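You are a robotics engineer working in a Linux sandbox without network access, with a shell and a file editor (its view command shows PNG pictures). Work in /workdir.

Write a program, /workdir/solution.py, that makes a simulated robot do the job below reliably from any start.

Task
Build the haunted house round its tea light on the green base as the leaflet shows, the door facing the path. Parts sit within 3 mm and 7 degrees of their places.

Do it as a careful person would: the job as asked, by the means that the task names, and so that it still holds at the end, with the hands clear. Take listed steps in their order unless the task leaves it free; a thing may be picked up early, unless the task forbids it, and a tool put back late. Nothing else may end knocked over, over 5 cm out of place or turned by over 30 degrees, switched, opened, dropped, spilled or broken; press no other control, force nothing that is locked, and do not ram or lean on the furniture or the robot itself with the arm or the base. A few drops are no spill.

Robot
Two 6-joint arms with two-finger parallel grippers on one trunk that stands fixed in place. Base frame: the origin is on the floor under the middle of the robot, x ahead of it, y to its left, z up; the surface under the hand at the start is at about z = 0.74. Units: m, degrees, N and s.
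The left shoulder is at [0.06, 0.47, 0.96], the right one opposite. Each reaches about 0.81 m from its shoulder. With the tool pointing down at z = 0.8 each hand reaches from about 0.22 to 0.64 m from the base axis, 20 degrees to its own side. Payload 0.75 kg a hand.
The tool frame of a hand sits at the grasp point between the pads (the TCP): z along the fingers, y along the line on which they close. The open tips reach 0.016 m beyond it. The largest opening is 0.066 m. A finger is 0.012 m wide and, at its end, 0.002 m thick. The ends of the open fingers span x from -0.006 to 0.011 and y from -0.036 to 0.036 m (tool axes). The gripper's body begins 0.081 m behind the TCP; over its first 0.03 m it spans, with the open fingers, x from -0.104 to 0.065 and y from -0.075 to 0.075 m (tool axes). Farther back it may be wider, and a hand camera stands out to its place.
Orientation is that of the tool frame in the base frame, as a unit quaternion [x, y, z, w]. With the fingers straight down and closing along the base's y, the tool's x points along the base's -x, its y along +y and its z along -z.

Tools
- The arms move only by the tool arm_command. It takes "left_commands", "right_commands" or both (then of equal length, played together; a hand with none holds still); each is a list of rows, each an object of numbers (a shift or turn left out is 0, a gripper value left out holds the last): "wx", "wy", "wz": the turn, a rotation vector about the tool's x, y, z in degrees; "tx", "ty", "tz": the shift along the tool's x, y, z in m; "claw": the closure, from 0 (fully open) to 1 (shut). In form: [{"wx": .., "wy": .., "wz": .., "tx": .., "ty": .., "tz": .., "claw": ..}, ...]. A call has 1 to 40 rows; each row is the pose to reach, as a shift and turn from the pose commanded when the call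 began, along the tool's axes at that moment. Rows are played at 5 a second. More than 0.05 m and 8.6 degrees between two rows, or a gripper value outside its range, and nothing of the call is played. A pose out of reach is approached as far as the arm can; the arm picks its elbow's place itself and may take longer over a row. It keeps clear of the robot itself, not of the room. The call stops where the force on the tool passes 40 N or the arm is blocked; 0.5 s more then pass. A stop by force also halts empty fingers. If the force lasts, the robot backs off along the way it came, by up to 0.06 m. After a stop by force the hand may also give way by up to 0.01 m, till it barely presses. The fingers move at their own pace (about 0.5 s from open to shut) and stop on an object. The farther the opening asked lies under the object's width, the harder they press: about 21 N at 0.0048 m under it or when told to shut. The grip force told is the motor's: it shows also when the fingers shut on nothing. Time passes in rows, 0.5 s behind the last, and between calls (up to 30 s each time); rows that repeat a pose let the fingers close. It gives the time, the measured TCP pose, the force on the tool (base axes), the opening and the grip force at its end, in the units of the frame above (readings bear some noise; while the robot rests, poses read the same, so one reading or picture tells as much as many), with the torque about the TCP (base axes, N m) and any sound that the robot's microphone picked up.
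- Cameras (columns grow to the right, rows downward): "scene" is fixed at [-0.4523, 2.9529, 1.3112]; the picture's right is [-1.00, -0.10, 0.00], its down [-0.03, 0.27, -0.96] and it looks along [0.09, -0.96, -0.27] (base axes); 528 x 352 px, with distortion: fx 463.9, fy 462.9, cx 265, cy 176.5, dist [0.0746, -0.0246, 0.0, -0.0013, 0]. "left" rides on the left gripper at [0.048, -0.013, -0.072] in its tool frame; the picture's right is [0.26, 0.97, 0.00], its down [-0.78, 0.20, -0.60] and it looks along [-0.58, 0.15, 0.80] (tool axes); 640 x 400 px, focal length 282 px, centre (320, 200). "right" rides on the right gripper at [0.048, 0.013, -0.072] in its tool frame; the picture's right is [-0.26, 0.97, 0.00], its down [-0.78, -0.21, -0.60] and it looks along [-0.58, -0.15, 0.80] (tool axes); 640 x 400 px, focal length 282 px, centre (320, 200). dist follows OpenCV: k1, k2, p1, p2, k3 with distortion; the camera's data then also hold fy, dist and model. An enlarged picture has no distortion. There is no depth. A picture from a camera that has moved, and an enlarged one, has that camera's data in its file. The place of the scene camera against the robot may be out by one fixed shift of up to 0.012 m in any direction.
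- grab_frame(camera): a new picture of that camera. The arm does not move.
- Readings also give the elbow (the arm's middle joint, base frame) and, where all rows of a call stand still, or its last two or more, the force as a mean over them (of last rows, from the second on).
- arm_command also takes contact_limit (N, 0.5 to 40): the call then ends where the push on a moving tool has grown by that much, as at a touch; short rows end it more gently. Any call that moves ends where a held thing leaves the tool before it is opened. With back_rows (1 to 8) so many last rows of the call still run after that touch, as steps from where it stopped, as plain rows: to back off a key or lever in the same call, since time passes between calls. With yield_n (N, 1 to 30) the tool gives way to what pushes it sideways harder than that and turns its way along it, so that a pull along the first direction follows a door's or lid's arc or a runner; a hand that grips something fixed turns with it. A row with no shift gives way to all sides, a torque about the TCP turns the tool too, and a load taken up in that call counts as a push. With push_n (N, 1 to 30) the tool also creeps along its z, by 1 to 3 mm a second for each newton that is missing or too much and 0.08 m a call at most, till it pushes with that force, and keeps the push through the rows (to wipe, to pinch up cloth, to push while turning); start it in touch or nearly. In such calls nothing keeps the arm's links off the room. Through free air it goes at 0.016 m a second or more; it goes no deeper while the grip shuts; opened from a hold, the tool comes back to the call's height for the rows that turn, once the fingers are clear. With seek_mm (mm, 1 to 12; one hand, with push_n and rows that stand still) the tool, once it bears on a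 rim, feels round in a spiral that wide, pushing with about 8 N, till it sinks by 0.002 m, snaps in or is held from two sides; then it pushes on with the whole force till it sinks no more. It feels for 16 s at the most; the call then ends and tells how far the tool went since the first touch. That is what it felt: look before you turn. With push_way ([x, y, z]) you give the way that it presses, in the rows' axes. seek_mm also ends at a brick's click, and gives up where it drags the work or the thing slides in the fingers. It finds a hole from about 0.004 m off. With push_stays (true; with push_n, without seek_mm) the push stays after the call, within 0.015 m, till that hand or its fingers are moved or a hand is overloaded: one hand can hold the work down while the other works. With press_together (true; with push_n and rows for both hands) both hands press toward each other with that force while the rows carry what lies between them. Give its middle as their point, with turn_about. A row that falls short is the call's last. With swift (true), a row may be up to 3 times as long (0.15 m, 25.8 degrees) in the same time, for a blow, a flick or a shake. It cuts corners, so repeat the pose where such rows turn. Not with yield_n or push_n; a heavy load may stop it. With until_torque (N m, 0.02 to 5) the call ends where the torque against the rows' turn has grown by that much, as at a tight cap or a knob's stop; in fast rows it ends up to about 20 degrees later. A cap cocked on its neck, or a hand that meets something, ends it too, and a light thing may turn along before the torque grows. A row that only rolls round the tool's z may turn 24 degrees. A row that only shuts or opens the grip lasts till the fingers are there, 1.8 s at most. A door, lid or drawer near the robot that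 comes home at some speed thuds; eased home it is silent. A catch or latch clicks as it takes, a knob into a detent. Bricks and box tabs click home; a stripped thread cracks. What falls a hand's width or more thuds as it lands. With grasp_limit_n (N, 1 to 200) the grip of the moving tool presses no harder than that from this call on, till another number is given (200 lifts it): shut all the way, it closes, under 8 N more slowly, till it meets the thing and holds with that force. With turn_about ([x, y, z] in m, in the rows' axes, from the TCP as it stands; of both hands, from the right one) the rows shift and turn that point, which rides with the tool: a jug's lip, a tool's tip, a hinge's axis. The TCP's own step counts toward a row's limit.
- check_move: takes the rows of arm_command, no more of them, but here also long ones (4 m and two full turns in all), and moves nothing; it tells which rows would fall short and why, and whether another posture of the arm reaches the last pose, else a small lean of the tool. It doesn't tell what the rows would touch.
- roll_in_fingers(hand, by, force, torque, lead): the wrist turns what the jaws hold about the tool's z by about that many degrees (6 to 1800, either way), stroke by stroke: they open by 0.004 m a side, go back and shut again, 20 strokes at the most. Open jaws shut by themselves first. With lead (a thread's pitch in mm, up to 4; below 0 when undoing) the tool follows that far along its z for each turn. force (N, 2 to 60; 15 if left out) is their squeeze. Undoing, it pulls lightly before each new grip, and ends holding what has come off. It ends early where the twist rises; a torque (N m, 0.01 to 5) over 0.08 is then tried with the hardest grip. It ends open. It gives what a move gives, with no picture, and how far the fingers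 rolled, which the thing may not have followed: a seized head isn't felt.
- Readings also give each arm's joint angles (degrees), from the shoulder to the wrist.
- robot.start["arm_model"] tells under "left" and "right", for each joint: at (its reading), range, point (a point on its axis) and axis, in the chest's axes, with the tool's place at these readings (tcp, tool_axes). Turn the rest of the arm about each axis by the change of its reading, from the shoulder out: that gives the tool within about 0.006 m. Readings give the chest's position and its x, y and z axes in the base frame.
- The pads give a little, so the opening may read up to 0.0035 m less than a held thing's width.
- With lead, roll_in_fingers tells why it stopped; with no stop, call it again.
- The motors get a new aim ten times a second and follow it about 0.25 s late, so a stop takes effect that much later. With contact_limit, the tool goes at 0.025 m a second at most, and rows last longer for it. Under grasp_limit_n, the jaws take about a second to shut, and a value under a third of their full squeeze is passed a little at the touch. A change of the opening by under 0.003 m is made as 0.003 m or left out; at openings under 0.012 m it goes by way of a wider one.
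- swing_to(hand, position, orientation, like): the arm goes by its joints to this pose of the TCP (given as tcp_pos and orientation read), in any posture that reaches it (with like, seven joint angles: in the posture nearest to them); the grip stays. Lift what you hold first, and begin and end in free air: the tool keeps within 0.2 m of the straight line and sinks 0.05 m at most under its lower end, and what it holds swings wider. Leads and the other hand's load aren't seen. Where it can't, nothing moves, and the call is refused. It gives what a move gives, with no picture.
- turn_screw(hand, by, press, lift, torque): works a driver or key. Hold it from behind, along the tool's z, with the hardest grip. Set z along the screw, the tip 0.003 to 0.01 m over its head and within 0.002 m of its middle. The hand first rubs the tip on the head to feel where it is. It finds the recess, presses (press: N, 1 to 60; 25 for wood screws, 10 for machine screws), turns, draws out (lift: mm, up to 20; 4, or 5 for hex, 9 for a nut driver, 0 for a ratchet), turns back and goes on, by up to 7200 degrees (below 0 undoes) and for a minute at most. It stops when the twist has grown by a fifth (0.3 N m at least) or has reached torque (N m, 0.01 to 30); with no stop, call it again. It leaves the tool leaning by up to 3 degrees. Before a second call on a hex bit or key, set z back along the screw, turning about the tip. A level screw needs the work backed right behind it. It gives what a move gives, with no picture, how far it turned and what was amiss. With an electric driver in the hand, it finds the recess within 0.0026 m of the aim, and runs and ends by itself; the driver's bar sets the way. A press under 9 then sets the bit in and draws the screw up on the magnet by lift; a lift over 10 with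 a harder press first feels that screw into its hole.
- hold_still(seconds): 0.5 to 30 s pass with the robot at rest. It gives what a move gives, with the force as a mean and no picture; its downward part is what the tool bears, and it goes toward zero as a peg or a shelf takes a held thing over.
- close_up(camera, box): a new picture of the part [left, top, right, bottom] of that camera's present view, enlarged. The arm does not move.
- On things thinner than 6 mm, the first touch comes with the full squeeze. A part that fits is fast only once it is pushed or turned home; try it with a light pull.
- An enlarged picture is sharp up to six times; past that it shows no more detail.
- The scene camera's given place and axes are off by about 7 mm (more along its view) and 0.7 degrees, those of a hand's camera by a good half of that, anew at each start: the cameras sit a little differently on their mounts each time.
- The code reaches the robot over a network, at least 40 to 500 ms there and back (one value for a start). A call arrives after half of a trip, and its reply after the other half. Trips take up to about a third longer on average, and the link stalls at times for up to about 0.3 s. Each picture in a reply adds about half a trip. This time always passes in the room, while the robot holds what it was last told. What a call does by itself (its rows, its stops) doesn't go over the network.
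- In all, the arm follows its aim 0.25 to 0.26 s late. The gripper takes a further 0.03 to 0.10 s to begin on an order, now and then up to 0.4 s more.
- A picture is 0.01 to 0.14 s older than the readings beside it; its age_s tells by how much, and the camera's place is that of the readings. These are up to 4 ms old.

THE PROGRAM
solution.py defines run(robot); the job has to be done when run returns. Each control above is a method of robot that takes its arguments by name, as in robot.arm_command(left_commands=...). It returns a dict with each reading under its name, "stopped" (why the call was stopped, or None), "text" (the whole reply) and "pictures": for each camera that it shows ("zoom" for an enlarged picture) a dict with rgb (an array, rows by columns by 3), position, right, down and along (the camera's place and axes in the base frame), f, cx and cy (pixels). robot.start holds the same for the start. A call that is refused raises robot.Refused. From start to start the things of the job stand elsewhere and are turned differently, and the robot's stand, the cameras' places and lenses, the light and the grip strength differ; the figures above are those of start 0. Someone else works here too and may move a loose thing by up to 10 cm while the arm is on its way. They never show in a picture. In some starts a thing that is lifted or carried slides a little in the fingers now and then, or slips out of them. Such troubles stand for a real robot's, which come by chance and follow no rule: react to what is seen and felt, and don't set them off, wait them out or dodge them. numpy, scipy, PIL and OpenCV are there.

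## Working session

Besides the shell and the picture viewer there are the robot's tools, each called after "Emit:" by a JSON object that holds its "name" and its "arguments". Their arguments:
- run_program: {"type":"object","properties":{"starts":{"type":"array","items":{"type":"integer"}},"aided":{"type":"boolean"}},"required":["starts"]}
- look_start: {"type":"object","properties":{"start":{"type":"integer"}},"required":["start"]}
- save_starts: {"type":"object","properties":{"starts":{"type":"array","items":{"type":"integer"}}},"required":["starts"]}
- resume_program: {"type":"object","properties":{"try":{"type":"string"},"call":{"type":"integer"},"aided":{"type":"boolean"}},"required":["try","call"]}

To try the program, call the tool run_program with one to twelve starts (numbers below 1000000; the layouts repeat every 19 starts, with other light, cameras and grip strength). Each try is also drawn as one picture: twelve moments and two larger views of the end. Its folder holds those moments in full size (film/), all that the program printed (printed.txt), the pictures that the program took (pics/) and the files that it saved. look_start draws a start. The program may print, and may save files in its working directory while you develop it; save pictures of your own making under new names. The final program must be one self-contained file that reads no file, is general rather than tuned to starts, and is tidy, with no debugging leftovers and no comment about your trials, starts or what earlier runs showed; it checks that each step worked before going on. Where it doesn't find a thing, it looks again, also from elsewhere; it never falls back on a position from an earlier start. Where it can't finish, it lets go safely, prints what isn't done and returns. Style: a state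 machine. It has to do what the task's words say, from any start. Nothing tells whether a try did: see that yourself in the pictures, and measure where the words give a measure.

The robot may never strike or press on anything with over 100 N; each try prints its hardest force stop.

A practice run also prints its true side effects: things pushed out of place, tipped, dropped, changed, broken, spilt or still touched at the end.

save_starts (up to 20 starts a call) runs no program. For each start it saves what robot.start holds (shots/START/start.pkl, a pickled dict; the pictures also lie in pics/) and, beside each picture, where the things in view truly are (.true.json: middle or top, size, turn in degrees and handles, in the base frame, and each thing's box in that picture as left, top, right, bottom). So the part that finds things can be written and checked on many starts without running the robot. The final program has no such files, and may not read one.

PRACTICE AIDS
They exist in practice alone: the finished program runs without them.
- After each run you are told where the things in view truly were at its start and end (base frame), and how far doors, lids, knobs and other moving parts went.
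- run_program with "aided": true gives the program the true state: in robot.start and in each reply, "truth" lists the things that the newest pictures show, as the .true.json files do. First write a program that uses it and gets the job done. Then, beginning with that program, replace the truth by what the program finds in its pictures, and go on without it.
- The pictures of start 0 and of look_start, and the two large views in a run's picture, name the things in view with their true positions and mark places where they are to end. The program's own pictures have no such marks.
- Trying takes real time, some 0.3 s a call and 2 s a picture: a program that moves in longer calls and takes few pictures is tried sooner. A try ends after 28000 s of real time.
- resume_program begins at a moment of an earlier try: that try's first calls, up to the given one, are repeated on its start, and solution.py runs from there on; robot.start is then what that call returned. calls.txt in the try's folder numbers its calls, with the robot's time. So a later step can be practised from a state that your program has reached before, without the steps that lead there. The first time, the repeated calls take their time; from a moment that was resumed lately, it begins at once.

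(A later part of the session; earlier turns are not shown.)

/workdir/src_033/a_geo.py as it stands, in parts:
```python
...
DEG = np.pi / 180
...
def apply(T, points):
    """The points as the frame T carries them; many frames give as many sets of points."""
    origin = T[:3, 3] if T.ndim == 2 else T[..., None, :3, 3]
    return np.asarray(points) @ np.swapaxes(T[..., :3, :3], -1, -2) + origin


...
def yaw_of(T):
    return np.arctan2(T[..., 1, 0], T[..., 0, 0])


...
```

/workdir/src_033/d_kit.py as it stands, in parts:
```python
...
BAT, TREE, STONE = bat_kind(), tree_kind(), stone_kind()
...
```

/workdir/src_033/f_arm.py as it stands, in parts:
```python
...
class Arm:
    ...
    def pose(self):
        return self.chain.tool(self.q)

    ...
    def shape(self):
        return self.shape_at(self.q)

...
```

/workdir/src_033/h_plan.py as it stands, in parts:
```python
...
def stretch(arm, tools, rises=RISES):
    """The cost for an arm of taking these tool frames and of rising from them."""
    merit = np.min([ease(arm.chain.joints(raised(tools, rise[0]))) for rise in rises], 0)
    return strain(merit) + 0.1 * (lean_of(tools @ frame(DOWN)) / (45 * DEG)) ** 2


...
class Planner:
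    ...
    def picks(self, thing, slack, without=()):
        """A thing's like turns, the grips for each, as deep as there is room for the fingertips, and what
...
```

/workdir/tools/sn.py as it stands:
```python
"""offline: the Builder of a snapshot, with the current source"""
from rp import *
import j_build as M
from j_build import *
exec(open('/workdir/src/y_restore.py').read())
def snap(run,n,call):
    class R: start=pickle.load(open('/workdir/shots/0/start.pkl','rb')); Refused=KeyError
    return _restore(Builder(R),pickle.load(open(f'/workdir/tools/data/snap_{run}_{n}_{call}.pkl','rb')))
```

```bash
cd /workdir; cat src/i_scout.py; cat src/d_kit.py
```

```text
from h_plan import *
#---
# ---------------------------------------------------------------- finding things

class Scout:
    """Finds the things and keeps the room's knowledge of them true."""

    SURE = 5.5                                  # the worth of a fit that needs no closer look

    def __init__(self, room, planner):
        self.room, self.planner = room, planner
        self.refuted = []

    def look(self, arm, points=None, border=0.0):
        return arm.picture(points, border).among([self.room.other(arm), self.room.deck])

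    def fit(self, things, pictures, covs, doubt):
        """Fits these things together, each with what it bears without much play."""
        room, fits = self.room, []
        apart = things + [part for part in room.things if part.kind is not POST and part not in room.spare(part.kind)]
        for thing, cov in zip(things, covs):
            views = [picture.among(room.solids(room.stack(thing, apart))) for picture in pictures]
            pose = levelled(thing.pose) if thing.kind in PLATES else thing.pose
            fits.append(Fit(views, room.whole(thing, apart)[0], pose, cov))
        return fit_surely(fits, doubt)

    def refit(self, thing, picture):
        """Corrects the pose of a thing that stands about where it is thought to; tells if it does."""
        fit = self.limbered(thing, *self.fit([thing], [picture], [level_spread(thing.pose, 4, 4, 0.7, 0.4)], 3 * MM))
        if not fit.good:
            poses = shift(thing.pose[:3, 3]) @ frame(rz(np.radians(np.arange(-45, 46, 7.5))) @ thing.pose[:3, :3])
            view = picture.among(self.room.solids(self.room.stack(thing)))
            fit = self.limbered(thing, find(view, *self.room.whole(thing), poses, 0.02, (10, 10, 0.7, 0.4)))
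        if fit.good:
            thing.put(fit.pose)
        return fit.good

    def recheck(self, thing, arm):
        """Looks by this arm, and if need be from elsewhere, whether a thing stands about where
        it is thought to; if not, it is lost."""
        if not self.refit(thing, self.look(arm, thing.points(), 0.03)):
            if not self.refit(thing, self.close_look(thing.points(), self.room.stack(thing), [arm.view().eye])):
                thing.lose()
        return not thing.lost

    def limbered(self, holder, fit):
        """The fit of a holder, made again after finding how the parts lean in its slots."""
        room = self.room
        parts = [part for part in room.stack(holder) if part.parent is holder and part.seat in room.slots]
        if not parts or fit.share < 0.45:
            return fit
        for part in parts:
            views = [picture.among([Body(room.whole(holder, [part])[0], fit.pose, 0)]) for picture in fit.pictures]
            poses = fit.pose @ part.seat.spot @ frame(rx(np.radians([0, -6, 6])))
            fits = [fit_edges([Fit(views, part.shape, pose, spread((0.7, 0.5, 0.5), (2, 0.7, 0.7)))], 2 * MM)[0] for pose in poses]
            best = max(fits, key=lambda each: each.worth + 0.5 * (each is fits[0]))
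            if best.good:
                part.place = inv(fit.pose) @ best.pose
        return fit_edges([Fit(fit.pictures, room.whole(holder)[0], fit.pose, level_spread(fit.pose, 1, 1, 0.7, 0.4))], 2 * MM)[0]

    # ---- lost things

    def match(self, picture, thing, at, rests, window, doubts=(30, 10, 1, 0.5)):
        """The best fit of a thing that lies near this point in one of these ways."""
        kind, (shape, colours) = thing.kind, self.room.whole(thing)
        yaws = np.radians(np.arange(-120, -59, 10) if kind is LEAFLET else np.arange(0, 360, 12))
        poses = [frame(rz(yaw), at) @ rest for rest in rests
                 for yaw in yaws[:len(yaws) if lean_of(rest) > DEG else len(yaws) // len(kind.turns) + 1]]
        return find(picture, shape, colours, poses, window, doubts)

    def refutals(self, thing, pose):
        """The eye points from which the thing has been looked for there in vain."""
        return [eye for kind, at, eye in self.refuted if kind is thing.kind and norm(at - apply(pose, kind.shape.middle)) < 0.03]

    def candidates(self, thing, pictures):
        """Fits of a lost thing in wide pictures; the best, and the nearest to where it was, come first."""
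        room, (shape, colours), found = self.room, self.room.whole(thing), []
        views, places = [picture.among(room.solids()) for picture in pictures], room.places()
        solids = [other for other in room.solids() if other.kind not in PLATES or other.kind.colours[0] in colours]
        fits = [self.match(view, thing, at, thing.kind.rests, 0.5 * shape.radius)
                for picture, view in zip(pictures, views) for at in picture.among(solids).hints(shape, colours, places)]
        if thing.place is not None:
            tops = [apply(plate.pose, 14 * MM * UP) for plate in solids if plate.kind in PLATES and norm((plate.pose - thing.pose)[:2, 3]) < 0.2]
            fits += [self.match(view, thing, top, [rest], 0.08) for view in views for top in tops if view.sees(top[None])[0]
                     for rest in thing.kind.rests]

        def rank(fit):
            return (0 if thing.place is None else 10 * norm((fit.pose - thing.pose)[:2, 3])) - fit.worth

        for fit in sorted(fits, key=rank):
            new = all(norm(apply(other.pose, shape.middle) - apply(fit.pose, shape.middle)) > 0.015 for other in found)
            if len(found) < 5 and new and len(self.refutals(thing, fit.pose)) < 2:
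                views.sort(key=lambda view: view is not fit.pictures[0])
                found += fit_edges([Fit(list(views), shape, fit.pose, level_spread(fit.pose, 5, 5, 1, 0.5))], 3 * MM)
        return sorted(found, key=rank)

    def close_look(self, points, without, used=()):
        """An enlarged picture of these points by the arm that is best placed for it."""
        options = [(*self.planner.lookout(arm, points, (0.22, 0.32, 0.42), without, None, used), arm)
                   for arm in self.room.arms if not arm.load]
        _, posture, arm = max(options, key=lambda option: option[0])
        if posture is not None:
            self.planner.go(arm, posture)
        return self.look(arm, points, 0.025)

    def confirm(self, thing, pose):
        """Looks closely whether a lost thing lies near this pose, and how."""
        room, kind, (shape, colours) = self.room, thing.kind, self.room.whole(thing)
        middle, used = apply(pose, kind.shape.middle), self.refutals(thing, pose)
        points, ground = Thing(kind, pose).points(), np.r_[middle[:2], apply(pose, shape.corners)[:, 2].min()]
        views = [self.close_look(points, [], used).among(room.solids())]
        fits = [self.match(views[0], thing, ground, [rest], 0.03) for rest in kind.rests]
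        fit = self.limbered(thing, max(fits, key=lambda fit: fit.worth + 0.3 * (fit is fits[0])))
        if fit.share < 0.8 and max(fit.tint(colours) for fit in fits) > 0.3:
            views.append(self.close_look(points, [], used + [views[0].eye]).among(room.solids()))
            lying = [fit_edges([Fit(views, shape, fit.pose, level_spread(fit.pose, 5, 5, 1, 0.5))], 3 * MM)[0] for fit in fits]
            leaning = tumble(views, shape, colours, pose) if len(kind.rests) > 1 else []
            leaning = [fit for fit in leaning if apply(fit.pose, shape.corners)[:, 2].min() > TABLE - 3 * MM]
            fit = max(lying + leaning, key=lambda fit: fit.worth + 0.4 * (fit in lying) - 9 * (fit.tint(colours) < 0.4))
        if fit.good and fit.worth > 1.5 and fit.tint(colours) >= 0.4:
            thing.put(fit.pose)
        else:
            self.refuted.append((kind, middle, views[0].eye))

    def try_seats(self, thing):
        """Looks whether a lost part sits in an empty seat near which it was last, or lies on that."""
        room, last = self.room, thing.pose
        for seat in room.empty(room.slots) + sum(room.steps_left()[:1], []):
            near = norm((seat.pose - last)[:2, 3]) < 0.025
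            if thing.lost and near and seat.kind is thing.kind and not seat.support.root.lost:
                thing.settle(seat)
                (seen, _, sits), = self.gauge([thing], [self.close_look(thing.points(), [thing])])
                if not (seen and sits):
                    thing.lose()
                    self.confirm(thing, raised(seat.pose, min(seat.entry, 10 * MM)))

    def seek(self, thing, pictures):
        """Looks for a lost thing in these pictures, and then closely at what resembles it."""
        for fit in self.candidates(thing, pictures)[:2]:
            if thing.lost and fit.worth > self.SURE:
                thing.put(fit.pose)
            elif thing.lost and fit.worth > -2 and fit.tint(self.room.whole(thing)[1]) > 0.3:
                self.confirm(thing, fit.pose)
        if thing.kind is WALL_RACK and not thing.lost:
            self.find_door(thing)

    def find_door(self, holder):
        """Makes sure, by looks at the walls' faces, at which end of their holder the door wall stands."""
        room, stack, pictures = self.room, self.room.stack(holder), []
        points, edge_on = np.vstack([thing.points(12) for thing in stack]), apply(holder.pose, grid((-0.2, 0, 0.2), [0], [0.22]))
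        for _ in range(3):
            pictures.append(self.close_look(points, stack, [*edge_on, *(picture.eye for picture in pictures)]))
            fits = []
            for turn in (0, np.pi):
                with room.supposing():
                    holder.put(holder.pose @ frame(rz(turn)))
                    fits.append(self.limbered(holder, *self.fit([holder], pictures, [level_spread(holder.pose, 4, 4, 0.7, 0.4)], 4 * MM)))
            if abs(fits[0].worth - fits[1].worth) > 2:
                break
        holder.put(max(fits, key=lambda fit: fit.worth).pose)

    def sweep(self, pictures, near=()):
        """Yields wide pictures: these, or else such as the arms can take at once, and then ever
        new ones of the places that have been seen least, above all near these points."""
        room, used = self.room, []
        arms, places = [arm for arm in room.arms if not arm.load], room.places()[::11] + 0.012 * UP
        places = places[room.gaps(places[:, None], np.zeros(1), room.solids(), False) > 0]
        wanted = np.ones(len(places)) + sum(30 * np.exp(-(norm((places - point)[:, :2]) / 0.15) ** 2) for point in near)
        close, pictures = cdist(places, places) < 0.08, pictures or [self.look(arm) for arm in arms]
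        for _ in range(14):
            yield pictures
            for picture in pictures:
                wanted[picture.among(room.solids()).sees(places) & (norm(places - picture.eye) < 0.5)] *= 0.3
            patch, pictures = np.flatnonzero(close[(close @ wanted).argmax()]), []
            for arm in arms:
                merit, posture = self.planner.lookout(arm, places[patch[np.argsort(-wanted[patch])[:30]]], (0.22, 0.3, 0.4), used=used)
                if merit > 0:
                    self.planner.go(arm, posture)
                    pictures.append(self.look(arm))
                    used = used[-5:] + [pictures[-1].eye]
            wanted[patch] *= 0.3

    # ---- calibration

    def study(self, calibration, picture):
        """Adds the base as this picture shows it to the calibration; tells whether it agrees."""
        base = self.room.base
        poses = base.pose @ frame(rz(np.radians([0, -4, 4, -8, 8])))
        fit = find(picture, BASE.shape, BASE.colours, poses, 0.04, (20, 4, 20, 4))
        agrees = fit.share > 0.78 and fit.count > 100 and calibration.add(picture, fit)
        if agrees:
            base.put(calibration.base)
        return agrees

    def calibrate(self, calibration, arm):
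        """Views the base from the postures that tell the most about the arm's errors."""
        room, used, wanted = self.room, [], 5
        while wanted and len(used) < 9:
            corners = apply(room.base.pose, BASE.shape.corners)
            postures = arm.chain.lookouts(corners.mean(0), (0.27, 0.33, 0.4, 0.48), (40, 52, 64, 78))
            postures = [q for q in postures[room.clearance(arm, postures) > 0.05]
                        if not DECK.shape.hides(arm.view(q).eye, corners, 5 * MM).any()]
            posture = max(postures, key=lambda q: calibration.worth(arm.side, q) - 0.5 * np.abs(q - arm.q).max()
                          - 9 * any(np.abs(q - other).max() < 25 * DEG for other in used))
            used.append(posture)
            self.planner.go(arm, posture)
            wanted -= self.study(calibration, self.look(arm, corners, 0.03))
        self.planner.go(arm, aside(arm))
        return wanted == 0

    # ---- parts in the hand and in the house

    def sight(self, arm, support):
        """Measures what the arm holds, together with a support if given; tells whether each was seen."""
        thing = arm.load
        things = [thing] + [support] * bool(support)
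        points = np.vstack([each.points() for each in things])
        pictures = [self.look(arm), self.look(self.room.other(arm), points, 0.012)]
        pad = adjoint(inv(thing.place) @ shift(PAD))
        covs = [pad @ spread((2, 0.7, 2), (0.8, 3, 0.8)) @ pad.T] + [level_spread(each.pose, 3, 2, 0.7, 0.4) for each in things[1:]]
        fits = self.fit(things, pictures, covs, 2.5 * MM)
        if fits[0].share < 0.75:
            slid = self.slid(fits[0], arm.pose @ shift(PAD), covs[0])
            thing.put(slid.pose if slid.good else thing.pose, arm)
        if support and not fits[1].good:
            self.refit(support.root, pictures[1])
        if min(fit.share for fit in fits) < 0.75:
            fits = self.fit(things, pictures, covs, 2 * MM)
        for each, fit in zip(things, fits):
            if fit.good:
                each.correct(fit.pose)
        return fits[0].good, fits[-1].good or not support

    def slid(self, fit, pad, cov):
        """The best fit of a held part that may have slid and turned between the pads."""
        best = fit
        for x, z, turn in np.r_[grid((0, -4, 4), (0, 4, 9), (0, -9, 9, -20, 20)), grid([0], (0, 6), range(-96, 97, 8))]:
            pose = pad @ frame(ry(turn * DEG), (x * MM, 0, z * MM)) @ inv(pad) @ fit.expected
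            if best.share < 0.8:
                best = max(best, *fit_edges([Fit(fit.pictures, fit.shape, pose, cov)], 3 * MM), key=lambda fit: fit.worth)
        return best

    def gauge(self, parts, pictures):
        """For each of these seated parts: whether it is seen, its pose, and whether it sits well."""
        supports = list(dict.fromkeys(part.parent for part in parts))
        for support in supports:
            fit, = self.fit([support], pictures, [level_spread(support.pose, 3, 2, 0.7, 0.4)], 4 * MM)
            if fit.good:
                support.correct(fit.pose)
            else:
                self.refit(support.root, pictures[-1])
        things = list(dict.fromkeys(supports + parts))
        covs = [spread(3, 3) if thing in parts else level_spread(thing.pose, 3, 2, 0.7, 0.4) for thing in things]
        fits = dict(zip(things, self.fit(things, pictures, covs, 2.5 * MM)))
        found = []
        for part in parts:
            fit, below = fits[part], fits[part.parent]
            middle = shift(part.shape.middle)
            off = untwist(inv((below if below.good else part.parent).pose @ part.seat.spot @ middle) @ fit.pose @ middle)
            found.append((fit.good, fit.pose, norm(off[:3]) < 2.5 * MM and norm(off[3:]) < 6 * DEG))
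        return found

    def verify(self, part, pictures):
        """Whether a part sits well, by these pictures and more if need be; if not, notes what has become of it."""
        points = np.r_[part.points(), part.parent.points()]
        for more in (2, 1, 0):
            (seen, pose, sits), = self.gauge([part], pictures)
            if seen and sits:
                return True
            if more:
                pictures = pictures + [self.close_look(points, [part], [picture.eye for picture in pictures])]
        if seen:
            part.put(pose)
        else:
            part.lose()
        return False
from c_body import *
#---
# ---------------------------------------------------------------- the kit

def spot(x=0.0, y=0.0, z=0.0, turn=0.0):
    """A frame given in mm and degrees about z."""
    return frame(rz(turn * DEG), np.array([x, y, z]) * MM)


def pinch(width, x=0.0, y=0.0, z=0.0, turn=0.0, cost=0.0, most=180, roll=0.0):
    """A place to hold a thing: the pads meet there along y, turned about z and rolled about x,
    and the hand may come in up to `most` degrees from straight above."""
    frames = [spot(x, y, z, turn) @ frame(rx(roll * DEG) @ ry(a * DEG) @ DOWN @ rz(flip)) @ shift(-PAD)
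              for a in range(-most, most + 1, 10) for flip in (0, np.pi)]
    return [(T, width * MM, cost) for T in frames]


def resting_poses(shape, turns):
    """The ways in which the shape lies on a table, over the origin: upright first, and if it is
    round, on its rim as well."""
    centre, downs = shape.filling(shape.radius / 12).mean(0), [-UP] + [np.eye(3)[0]] * (len(turns) > 4)
    for plane in ConvexHull(shape.corners).equations:
        down, depth = plane[:3], -plane[:3] @ centre - plane[3]
        flat = (shape.corners - centre) @ laid(down).T
        support = cv2.convexHull(flat[flat[:, 2] < 0.4 * MM - depth, :2].astype(np.float32))
        if (cv2.pointPolygonTest(support, (0, 0), True) > 0.09 * depth + 0.5 * MM
                and (turns[:, :3, :3] @ down @ np.transpose(downs)).max() < np.cos(12 * DEG)):
            downs.append(down)
    return [grounded(shape, laid(down)) for down in downs]


def grounded(shape, R):
    """The pose in which the shape, turned by R, stands over the origin and just reaches down to it."""
    pose = frame(R) @ shift(-shape.middle)
    return raised(pose, -apply(pose, shape.corners)[:, 2].min())


def laid(down):
    """A rotation that turns this direction down."""
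    return ry(np.arccos(np.clip(-down[2], -1, 1))) @ rz(-np.arctan2(down[1], down[0]) * (abs(down[2]) < 0.999))


class Kind:
    """What all things of one kind share. Each stands on the origin of its frame, front to -y."""

    def __init__(self, name, shape, colours, turns=1, pinches=(), entry=10):
        self.name, self.shape, self.colours = name, shape, colours
        self.turns = frame(rz(np.arange(turns) * 2 * np.pi / turns))     # leave it the same
        self.entry = entry * MM                 # how far it goes into its seat
        grips = sum(pinches, [])
        self.grips, self.widths, self.costs = (np.array([g[k] for g in grips]) for k in range(3))
        self.rests = resting_poses(shape, self.turns) if grips else [np.eye(4)]
        inner = shape.filling(max(10 * MM, shape.radius / 20))
        outer = np.unique(np.r_[shape.corners, shape.edges[:, :2].mean(1)].round(3), axis=0)
        outer = outer[np.unique(np.floor(outer / (5 * MM)), axis=0, return_index=True)[1]]
        self.balls = np.r_[np.c_[inner, np.full(len(inner), 4 * MM)], np.c_[outer, np.full(len(outer), MM)]]


def peg(w, d, top):
    return [level(rect(w - 2.2, d - 2.2), 0), level(rect(w, d), 2.5), level(rect(w, d), top)]


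def plate(w, d, r):
    return Shape().loft(level(rect(w, d, r=r), 0), level(rect(w, d, r=r), 14))


def base_kind():
    shape = plate(190, 150, 12)
    for x, y in grid((-36, 36), (-16, 56)):
        shape.mark(level(rect(17, 17, x, y), 14))
    shape.mark(level(circle(22.5, 0, 20), 18)).mark(level(circle(19.3, 0, 20), 18))
    shape.lump(level(circle(22.5, 0, 20, 16), 13), level(circle(22.5, 0, 20, 16), 18))
    for x, y in ((0, -30), (3, -45), (-2, -60)):
        shape.mark(level(rect(22, 11, x, y, 3), 14.4))
    shape.mark(level(rect(19, 9, -66, -50), 14)).mark(level(rect(27, 9, 62, -50), 14))
    webs = [(55, 0, y, 90, 0) for y in (-16, 56)] + [(55, x, 20, 0, 0) for x in (-36, 36)]
    webs += [(50.5, x, y, 90, 0.2) for x, y in grid((-69.75, 69.75), (-16, 56))]
    webs += [(10.5, x, 69.75, 0, 0.25) for x in (-36, 36)] + [(20.5, x, -64.75, 0, 0.4) for x in (-66, 62)]
    kind = Kind('base', shape, ['green'], 1, [pinch(w, x, y, 8, turn, cost, 40) for w, x, y, turn, cost in webs])
    kind.grips, kind.rests = above(kind.grips @ shift(-6 * MM * UP), 8.5 * MM), kind.rests[:1]
    return kind


def leaflet_kind():
    sheet = Shape().loft(upright(rect(420, 297, 0, 148.5), 0), upright(rect(420, 297, 0, 148.5), 1))
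    prints = [[(-194.5, 214.5), (-163.5, 239), (-107, 217), (-135, 191)], rect(88, 67.5, 150, 43, 5)]
    for outline in prints + [rect(400, 259.5, 0, 136), rect(200, 259.5, 0, 136), rect(400, 87, 0, 136.5)]:
        sheet.mark(upright(np.array(outline), 0), np.array([0.0, -1, 0]))
    return Kind('leaflet', Shape().join(sheet, frame(rx(-28.5 * DEG), (0, 0, 5 * MM))), ['green', 'cream'])


def post_rack_kind():
    shape = plate(170, 150, 5)
    for x in (10, 55):
        shape.mark(level(rect(13, 13, x, -58), 14))
    return Kind('post holder', shape, ['grey'])


def light_kind():
    shape = Shape()
    shape.loft(*[level(circle(r), z) for r, z in ((17.5, 0), (18.5, 1), (18.5, 16), (17.5, 17))], marked=False)
    flame = ((2.3, 17), (4.3, 22.3), (3.7, 27.9), (0.6, 36))
    shape.loft(*[level(circle(r, n=12), z) for r, z in flame], marked=False)
    pinches = [pinch(37, z=15.5, turn=a, most=60) for a in range(0, 180, 30)]
    pinches += [pinch(37, z=10, turn=a, cost=0.5) for a in (0, 90)]
    return Kind('tea light', shape, ['cream', 'orange'], 12, pinches, 4)


def post_kind():
    shape = Shape().loft(*peg(16, 16, 10), ends=(True, False))
    for w, x, y in [(8, 0, 0)] + [(5.1, x, y) for x, y in grid((-5.45, 5.45), (-5.45, 5.45))]:
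        rings = [level(rect(w - less, w - less, x, y), z) for less, z in ((0, 10), (0, 74.1), (2.4, 76))]
        shape.loft(*rings, ends=(False, True))
    pinches = [pinch(16, z=z, turn=a, cost=cost) for a in (0, 90) for z, cost in ((62, 0), (68, 0.05), (45, 0.2), (25, 0.4), (6, 0.5))]
    return Kind('post', shape, ['dark'], 4, pinches)


def wall_pinches():
    faces = [pinch(5, z=55), pinch(5, z=60, cost=0.1)] + [pinch(5, x, 0, z, cost=0.5) for x, z in grid((-22, 22), (9, 55))]
    edges = [pinch(63, z=z, turn=90, cost=1) for z in (14, 32, 50)]
    return faces + edges + [pinch(64, x, 0, 32, cost=1.5, roll=90) for x in (-20, 20)]


def wall_kind():
    shape = Shape().loft(level(rect(63, 5), 0), level(rect(63, 5), 64))
    for x in (-12, 12):
        shape.mark_faces(arch(19, 16, 50, x), 2.7).mark_faces(arch(15, 18, 48, x), 2.2)
    return Kind('window wall', shape, ['purple', 'orange'], 2, wall_pinches(), 66)


def door_kind():
    doorway = arch(24, 0, 42.2)
    shape = Shape().cutout(np.vstack([doorway, [[-31.5, 0], [-31.5, 64], [31.5, 64], [31.5, 0]]]), 5)
    shape.mark_faces(arch(28, 0, 44.2), 2.7, closed=False)
    jambs = [pinch(19.5, 21.75, 0, z, 90, 0.6) for z in (10, 24)] + [pinch(22, z=53, cost=0.8, roll=90)]
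    return Kind('door wall', shape, ['purple', 'orange'], 2, wall_pinches() + jambs, 66)


def storey_kind():
    skirt, box = rect(100, 100), rect(58, 44)
    shape = Shape().loft(level(skirt, 0), level(skirt, 9), level(box, 19), convex=False)
    shape.lump(level(skirt, 6), level(skirt, 9), level(box, 19))
    for turn in np.radians([0, 90, 180, 270]):
        shape.lump(*[level(rect(100, 5.2, 0, 47.4), z) @ rz(turn) for z in (0, 6)])
    shape.loft(level(box, 19), level(box, 53.7), level(rect(55, 41), 56), ends=(False, True))
    for x in (-16, 0, 16):
        shape.mark_faces(arch(9, 26, 44, x), 22.2)
    shape.mark_faces(arch(9, 26, 44), 29.2, 90 * DEG).mark(level(rect(89.5, 89.5), 0), -UP)
    pinches = [pinch(44, z=44), pinch(58, z=44, turn=90, cost=0.25)]
    pinches += [pinch(5.2, 0, 47.4, -3.4, cost=1), pinch(5.2, 47.4, 0, -3.4, 90, 1)]
    return Kind('upper storey', shape, ['purple', 'dark', 'orange'], 2, pinches, 6)


def roof_kind():
    eaves, ridge = rect(78, 56), rect(78, 20)
    shape = Shape().loft(level(eaves, 0), level(eaves, 9), level(ridge, 26))
    shape.loft(level(ridge, 26), level(ridge, 36), ends=(False, True))
    for w, d, x in ((13, 13, -26), (15, 9, 0), (13, 13, 26)):
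        shape.mark(level(rect(w, d, x), 36))
    shape.mark(level(rect(59, 45), 0), -UP)
    pinches = [pinch(20, z=35.5), pinch(56, z=11, cost=0.3), pinch(36, 33, 0, 18, cost=0.6, roll=90)]
    pinches += [pinch(20, 26, 0, 35.5, cost=0.6), pinch(56, 26, 0, 6, cost=0.6)]
    return Kind('roof', shape, ['dark', 'grey'], 2, pinches, 6)


def chimney_kind():
    shape = Shape().loft(*peg(12, 12, 22), ends=(True, False))
    cap = ((13.6, 0.35, 22), (15, 0.7, 22.7), (15, 0.7, 31.3), (13.6, 0.35, 32))
    shape.loft(*[level(rect(w, w, r=r, n=2), z) for w, r, z in cap], marked=False).mark(level(rect(9, 9), 32.1))
    pinches = [pinch(15, z=27, turn=a) for a in (0, 90)] + [pinch(12, z=7, turn=a, cost=0.3) for a in (0, 90)]
    pinches += [pinch(32, z=16, turn=a, cost=0.5, most=30, roll=90) for a in range(0, 360, 90)]
    return Kind('chimney', shape, ['red'], 4, pinches)


def bat_kind():
    wing = [(4.5, 11), (4.5, 42), (5, 44), (9, 42.6), (13, 48.4), (19, 47.4), (21, 53.4), (26, 58.2),
            (13, 62), (4.9, 54.3), (4.5, 62), (0, 57.3)]
    shape = Shape().loft(*peg(14, 8, 11)).cutout(mirrored(wing), 8)
    for x in (-2.2, 2.2):
        shape.mark_faces(circle(1.3, x, 53.4, 8), 4.2)
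    pinches = [pinch(8, z=50), pinch(8, z=12, cost=0.4), pinch(8, -15, 0, 54, cost=0.5), pinch(8, 15, 0, 54, cost=0.5)]
    pinches += [pinch(width, z=z, turn=90, cost=0.4) for width, z in ((9, 32), (9, 21), (14, 6))]
    return Kind('bat', shape, ['dark'], 1, pinches)


def tree_kind():
    outline = [(9, 11), (4.5, 37), (15.8, 46.6), (15.8, 48.4), (21.8, 57.9), (21.4, 59.7), (18.7, 59.6),
               (12.6, 50), (2.9, 42.7), (5.3, 66), (4.8, 67.8), (1.5, 67.9), (0.8, 65.5), (-1.8, 42.4),
               (-10.1, 50.6), (-11.3, 63.7), (-14.4, 63.4), (-14, 52.5), (-22.2, 54.2), (-22.4, 51.4),
               (-16.4, 49.2), (-4.5, 37), (-9, 11)]
    shape = Shape().loft(*peg(18, 8, 11), ends=(True, False)).cutout(np.array(outline), 8)
    pinches = [pinch(8, z=40), pinch(8, 2, 0, 56, cost=0.1), pinch(8, -14, 0, 54, cost=0.2),
               pinch(8, 15, 0, 52, cost=0.3), pinch(8, z=12, cost=0.4)]
    pinches += [pinch(11.5, z=30, turn=90, cost=0.6), pinch(18, z=6, turn=90, cost=0.4)]
    return Kind('tree', shape, ['brown'], 1, pinches)


def stone_kind():
    shape = Shape().loft(*peg(26, 8, 3), ends=(True, False)).cutout(arch(26, 2.5, 44), 8)
    cross = [(1.3, 19.6), (1.3, 31.6), (6.5, 31.6), (6.5, 34.4), (1.3, 34.4), (1.3, 38.5)]
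    shape.mark_faces(mirrored(cross), 4.1)
    pinches = [pinch(8, z=35), pinch(8, z=40, cost=0.1), pinch(26, z=31, turn=90, cost=0.2)]
    pinches += [pinch(8, z=8, cost=0.4), pinch(26, z=9, turn=90, cost=0.4), pinch(44, z=22, cost=0.8, roll=90)]
    return Kind('gravestone', shape, ['grey'], 1, pinches)


DECK = Kind('deck of the robot', Shape().lump(*[level(rect(440, 1240, -40), z) for z in (775, 834)]), [])
BASE, LEAFLET = base_kind(), leaflet_kind()
POST_RACK, WALL_RACK = post_rack_kind(), Kind('wall holder', plate(82, 130, 5), ['grey'])
LIGHT, POST, WALL, DOOR = light_kind(), post_kind(), wall_kind(), door_kind()
STOREY, ROOF, CHIMNEY = storey_kind(), roof_kind(), chimney_kind()
BAT, TREE, STONE = bat_kind(), tree_kind(), stone_kind()

PLATES = BASE, POST_RACK, WALL_RACK
RACKED = {POST_RACK: [(POST, spot(x, 58, 4)) for x in (-66, -22, 22, 66)]
          + [(TREE, spot(-45, 0, 4)), (BAT, spot(40, 0, 4)), (STONE, spot(-55, -58, 4))],
          WALL_RACK: [(DOOR, spot(0, -48, 4))] + [(WALL, spot(0, y, 4)) for y in (-16, 16, 48)]}

# The leaflet's steps: each part, what it rests on, and where.
STEPS = [[(LIGHT, BASE, spot(0, 20, 14))],
         [(POST, BASE, spot(x, y, 4)) for x, y in grid((-36, 36), (-16, 56))],
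         [(WALL, BASE, spot(x, y, 14, a)) for x, y, a in ((-36, 20, 90), (0, 56, 0), (36, 20, 90))],
         [(DOOR, BASE, spot(0, -16, 14))],
         [(STOREY, BASE, spot(0, 20, 74))],
         [(ROOF, STOREY, spot(0, 0, 50))],
         [(CHIMNEY, ROOF, spot(x, 0, 26)) for x in (-26, 26)],
         [(BAT, ROOF, spot(0, 0, 26))],
         [(TREE, BASE, spot(-66, -50, 4)), (STONE, BASE, spot(62, -50, 4))]]
```

```bash
cd /workdir; sed -n 252,296p src/h_plan.py; cat src/g_room.py
```

```text
                    return move
        return Move()

    def relay(self, thing, seats):
        """The best pick of a thing from which it can reach one of the seats by way of the other hand."""
        kind, best, tried = thing.kind, Move(), []
        prospects, offerings = self.prospects(thing, seats), [self.offerings(arm, thing) for arm in self.room.arms]
        for _, slack, turns, grips, costs in (self.picks(thing, slack) for slack in (self.LOOSE, self.TIGHT)):
            for a, k, g in zip(*np.unravel_index(np.argsort(costs, None)[:(costs < np.inf).sum()], costs.shape)):
                move = Move(costs[a, k, g], self.room.arms[a], thing, None, turns[k], grips[k, g], kind.widths[g], slack)
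                if len(tried) < 12 and move.cost + 1.5 * EXCHANGE < best.cost and not any(move.like(other) for other in tried):
                    tried.append(move)
                    move.cost += self.exchange(move.arm, thing, move.grip, move.width, prospects, offerings[a]).cost
                    best = min(best, move)
        return best

    def handing_over(self, arm, seats):
        """The best move by which the other arm takes over what this one holds, for one of these seats."""
        thing = arm.load
        return self.exchange(arm, thing, inv(thing.place), arm.opening, self.prospects(thing, seats), self.offerings(arm, thing))

    # ---- the building site

    def building_costs(self, sites):
        """About how hard it would be to finish the house with the base at each of these sites."""
        room, total = self.room, np.zeros(len(sites))
        house, frames = [room.base], {BASE: np.eye(4)}
        for step in room.steps:
            taken, built = [thing for thing in room.things if thing.kind in frames], list(house)
            for seat in step:
                frames[seat.kind] = frames[seat.support.kind] @ seat.spot
                house.append(Thing(seat.kind, room.base.pose @ frames[seat.kind]))
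            picks = {kind: [self.picks(thing, self.LOOSE, taken)[-1].min(1) for thing in room.spare(kind)]
                     for kind in {seat.kind for seat in step}}
            for seat in room.empty(step):
                kind, place = seat.kind, frames[seat.support.kind] @ seat.spot
                part = Thing(kind, room.base.pose @ place)
                costs = np.array(picks[kind]) + self.tightness(part.pose @ kind.grips, kind.widths + self.LOOSE, built, part)
                best = np.full((len(costs), len(sites)), 3.0)
                for a, arm in enumerate(room.arms):
                    some = costs[:, a].min(0) < 2
                    reach = stretch(arm, sites[:, None] @ (place @ kind.grips[some]), RISES[::2])
                    best = np.minimum(best, (costs[:, a][:, None, some] + reach).min(-1, initial=3))
                total += (best ** 1.5).mean(0)
        return total
from f_arm import *
#---
# ---------------------------------------------------------------- the room

Body = collections.namedtuple('Body', 'shape pose berth')


class Thing:
    """A thing at a place on its parent: a holder, a part of the house, an arm, or else the room."""

    def __init__(self, kind, place=None, parent=None):
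        self.kind, self.shape, self.place, self.parent = kind, kind.shape, place, parent
        self.berth = {LEAFLET: 8 * MM, DECK: 4 * MM}.get(kind, 0)
        self.lost = place is None
        self.seat = None

    @property
    def pose(self):
        return self.parent.pose @ self.place if self.parent else self.place

    @property
    def root(self):
        """The thing at the bottom of its stack."""
        return self.parent.root if isinstance(self.parent, Thing) else self

    @property
    def upright(self):
        return lean_of(self.pose) < 12 * DEG

    def under(self, other):
        """Whether this is the other thing or bears it."""
        return other is self or isinstance(other.parent, Thing) and self.under(other.parent)

    def put(self, pose, parent=None):
        self.parent, self.seat, self.lost = parent, None, False
        self.correct(pose)

    def correct(self, pose):
        self.place = inv(self.parent.pose) @ pose if self.parent else pose

    def settle(self, seat):
        self.place, self.parent, self.seat, self.lost = seat.spot, seat.support, seat, False
        return self

    def lose(self):
        self.put(self.pose)
        self.lost = True

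    def points(self, most=40):
        balls = self.kind.balls
        return apply(self.pose, balls[np.linspace(0, len(balls) - 1, most).astype(int), :3])


class Seat:
    """Where a part is to go: a spot on a support, or on the table if that is None."""

    def __init__(self, kind, support, spot, entry=0.0):
        self.kind, self.support, self.spot, self.entry = kind, support, spot, entry

    @property
    def pose(self):
        return self.support.pose @ self.spot if self.support else self.spot


class Room:
    """What is known of the things, the arms and the table."""

    CELL = 5 * MM
    AXES = np.arange(0.15, 0.85, CELL), np.arange(-0.62, 0.62, CELL)

    def __init__(self, arms):
        self.arms = arms
        self.things = [Thing(kind) for kind in (BASE, LEAFLET, WALL_RACK, POST_RACK, STOREY, ROOF, LIGHT, CHIMNEY, CHIMNEY)]
        self.base, self.leaflet, self.deck = *self.things[:2], Thing(DECK, np.eye(4))
        self.slots = [Seat(kind, rack, place, 10 * MM) for rack in self.things for kind, place in RACKED.get(rack.kind, [])]
        self.things += [Thing(slot.kind).settle(slot) for slot in self.slots]
        self.steps = [[Seat(kind, self.every(support)[0], place, kind.entry) for kind, support, place in step]
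                      for step in STEPS]
        self.cells = level(grid(*self.AXES), TABLE)
        self.bare = np.zeros([len(axis) for axis in self.AXES], bool)
        self.clutter = np.full(self.bare.shape, 0.025)          # how high unknown things may stand

    def every(self, kind):
        return [thing for thing in self.things if thing.kind is kind]

    def empty(self, seats):
        return [seat for seat in seats if all(thing.seat is not seat for thing in self.things)]

    def steps_left(self):
        return [self.empty(step) for step in self.steps if self.empty(step)]

    def spare(self, kind):
        """The things of this kind that aren't yet part of the house."""
        return [thing for thing in self.every(kind) if not any(thing.seat in step for step in self.steps)]

    @contextlib.contextmanager
    def supposing(self):
        """Whatever is done to the things within is forgotten afterwards."""
        states = [dict(vars(thing)) for thing in self.things]
        yield
        for thing, state in zip(self.things, states):
            vars(thing).update(state)

    def other(self, arm):
        return self.arms[arm is self.arms[0]]

    def holder(self):
        return next((arm for arm in self.arms if arm.load), None)

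    def solids(self, without=()):
        return [thing for thing in self.things + [self.deck] if not thing.root.lost and thing not in without]

    def stack(self, bottom, without=()):
        """A thing and all that it bears, but for the stacks of these others."""
        return [thing for thing in self.things if bottom.under(thing) and not thing.lost or thing is bottom
                if not any(other is not bottom and bottom.under(other) and other.under(thing) for other in without)]

    def whole(self, bottom, without=()):
        """The shape and the colours of such a stack."""
        shape, stack = Shape(), self.stack(bottom, without)
        for thing in stack:
            local = np.eye(4)
            step = thing
            while step is not bottom:
                local, step = step.place @ local, step.parent
            shape.join(thing.shape, local)
        return shape, sorted({colour for thing in stack for colour in thing.kind.colours})

    def gaps(self, points, radii, bodies, table=True, enough=0.055):
        """The least gap, up to `enough`, between each set of balls and these bodies, or the table
        with what may be on it."""
        gap, squares = np.full(points.shape[:-1], enough), np.einsum('...k,...k', points, points)
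        if table:
            gap = np.minimum(gap, points[..., 2] - TABLE - (radii > 0.01) * self.read(self.clutter, points) - radii)
        for body in bodies:
            shape, pose, reach = body.shape, body.pose, radii + body.berth
            middle = apply(pose, shape.middle)
            near = squares - points @ (2 * middle) < (shape.radius + reach + enough) ** 2 - middle @ middle
            if near.any():
                reach = np.broadcast_to(reach, near.shape)[near]
                gap[near] = np.minimum(gap[near], shape.clearance(apply(inv(pose), points[near]), reach + enough) - reach)
        return gap.min(-1)

    def clearance(self, arm, postures):
        """How clear the arm is of all else; it keeps high and near while things are unknown."""
        points, radii = arm.chain.body(postures, arm.balls())
        gap = self.gaps(points, radii, self.solids([arm.load]) + [self.other(arm)])
        if any(thing.lost for thing in self.things):
            gap = np.minimum(gap, (points[..., 2] - radii).min(-1) - TABLE - 0.09)
        if self.leaflet.lost:
            gap = np.minimum(gap, 0.6 - (points[..., 0] + radii).max(-1))
        return gap

    def places(self):
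        """Points all over the table and the plates on it, as far as an arm reaches."""
        reached = cdist(self.cells[:, :2], [at[:2] for at in SHOULDER.values()]).min(1) < 0.78
        places = self.cells[reached & ((self.cells[:, :2] > WORKTOP[0] - 0.02) & (self.cells[:, :2] < WORKTOP[1])).all(1)]
        for plate in self.solids():
            if plate.kind in PLATES:
                places[plate.shape.clearance(apply(inv(plate.pose), places + 5 * MM * UP)) < 0, 2] += 14 * MM
        return places

    def chart(self, pictures):
        """Notes where these pictures show the table bare, or a known thing on it."""
        for picture in pictures:
            seen = picture.among([self.leaflet] * (not self.leaflet.lost)).sees(self.cells)
            self.bare.ravel()[seen] |= picture.shows(['table'], picture.project(self.cells[seen]))
        self.bare |= self.distances(self.solids([self.leaflet, self.deck])) < 0.02
        self.clutter = np.where(self.leeway([]) < 0.025, 0.025, 0.002)

    def distances(self, things):
        """A map of how far the cells of the table are from these things."""
        covered = np.zeros(self.bare.shape, np.uint8)
        for thing in things:
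            cv2.fillConvexPoly(covered, cv2.convexHull(self.cell_of(apply(thing.pose, thing.shape.corners))[:, ::-1]), 1)
        return cv2.distanceTransform(1 - covered, cv2.DIST_L2, 5) * self.CELL

    def leeway(self, things):
        """The same, but also from all that isn't bare table."""
        bare = cv2.morphologyEx(self.bare.astype(np.uint8), cv2.MORPH_CLOSE, np.ones((5, 5)))
        bare[[0, -1]] = bare[:, [0, -1]] = 0
        return np.minimum(cv2.distanceTransform(bare, cv2.DIST_L2, 5) * self.CELL, self.distances(things))

    def cell_of(self, points):
        cells = (points[..., :2] - [axis[0] for axis in self.AXES]) / self.CELL
        return np.clip(cells.round(), 0, np.subtract(self.bare.shape, 1)).astype(np.int32)

    def read(self, chart, points):
        cells = self.cell_of(points)
        return chart[cells[..., 0], cells[..., 1]]
```

```bash
cd /workdir/tools; export OMP_NUM_THREADS=1; cat > t47.py <<'E'
from sn import *
import time
b=snap(33,159,567); r,p=b.room,b.planner
bat=[t for t in r.things if t.kind is BAT][0]
print(np.round(bat.pose,3), bat.upright, bat.lost)
print('corners',np.round(apply(bat.pose,bat.shape.corners).min(0)*1000),np.round(apply(bat.pose,bat.shape.corners).max(0)*1000))
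for t in r.things:
    if t.parent is None: print(t.kind.name,np.round(t.pose[:3,3]*1000),round(yaw_of(t.pose)/DEG))
k=BAT
tools=bat.pose@k.turns[:,None]@k.grips
st=np.array([stretch(a,tools) for a in r.arms])
n=len(k.grips)//7
print(n)
for slack in (p.LOOSE,p.TIGHT):
    _,_,turns,grips,costs=p.picks(bat,slack)
    for j in range(7):
        s=slice(j*n,(j+1)*n)
        print(slack,j,k.widths[j*n],'reach',st[:,0,s].min(1).round(2),'cost',costs[:,0,s].min(1).round(2))
E
python t47.py
```

```text
[[-0.92  0.33  0.2   0.39]
 [ 0.14 -0.18  0.97 -0.02]
 [ 0.36  0.93  0.12  0.75]
 [ 0.    0.    0.    1.  ]] False False
corners [376. -20. 740.] [427.  44. 766.]
base [341. 142. 740.] -107
leaflet [619. 111. 744.] -87
wall holder [360. 358. 740.] -87
post holder [469. -82. 740.] -107
bat [390. -19. 746.] 171
74
0.011 0 0.008 reach [0.23 0.26] cost [inf inf]
0.011 1 0.008 reach [0.23 0.25] cost [inf inf]
0.011 2 0.008 reach [0.23 0.28] cost [inf inf]
0.011 3 0.008 reach [0.23 0.26] cost [inf inf]
0.011 4 0.009000000000000001 reach [0.07 0.06] cost [inf inf]
0.011 5 0.009000000000000001 reach [0.07 0.04] cost [inf inf]
0.011 6 0.014 reach [0.07 0.04] cost [inf inf]
0.005 0 0.008 reach [0.23 0.26] cost [inf inf]
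0.005 1 0.008 reach [0.23 0.25] cost [inf inf]
0.005 2 0.008 reach [0.23 0.28] cost [inf inf]
0.005 3 0.008 reach [0.23 0.26] cost [inf inf]
0.005 4 0.009000000000000001 reach [0.07 0.06] cost [inf inf]
0.005 5 0.009000000000000001 reach [0.07 0.04] cost [inf inf]
0.005 6 0.014 reach [0.07 0.04] cost [inf inf]
```

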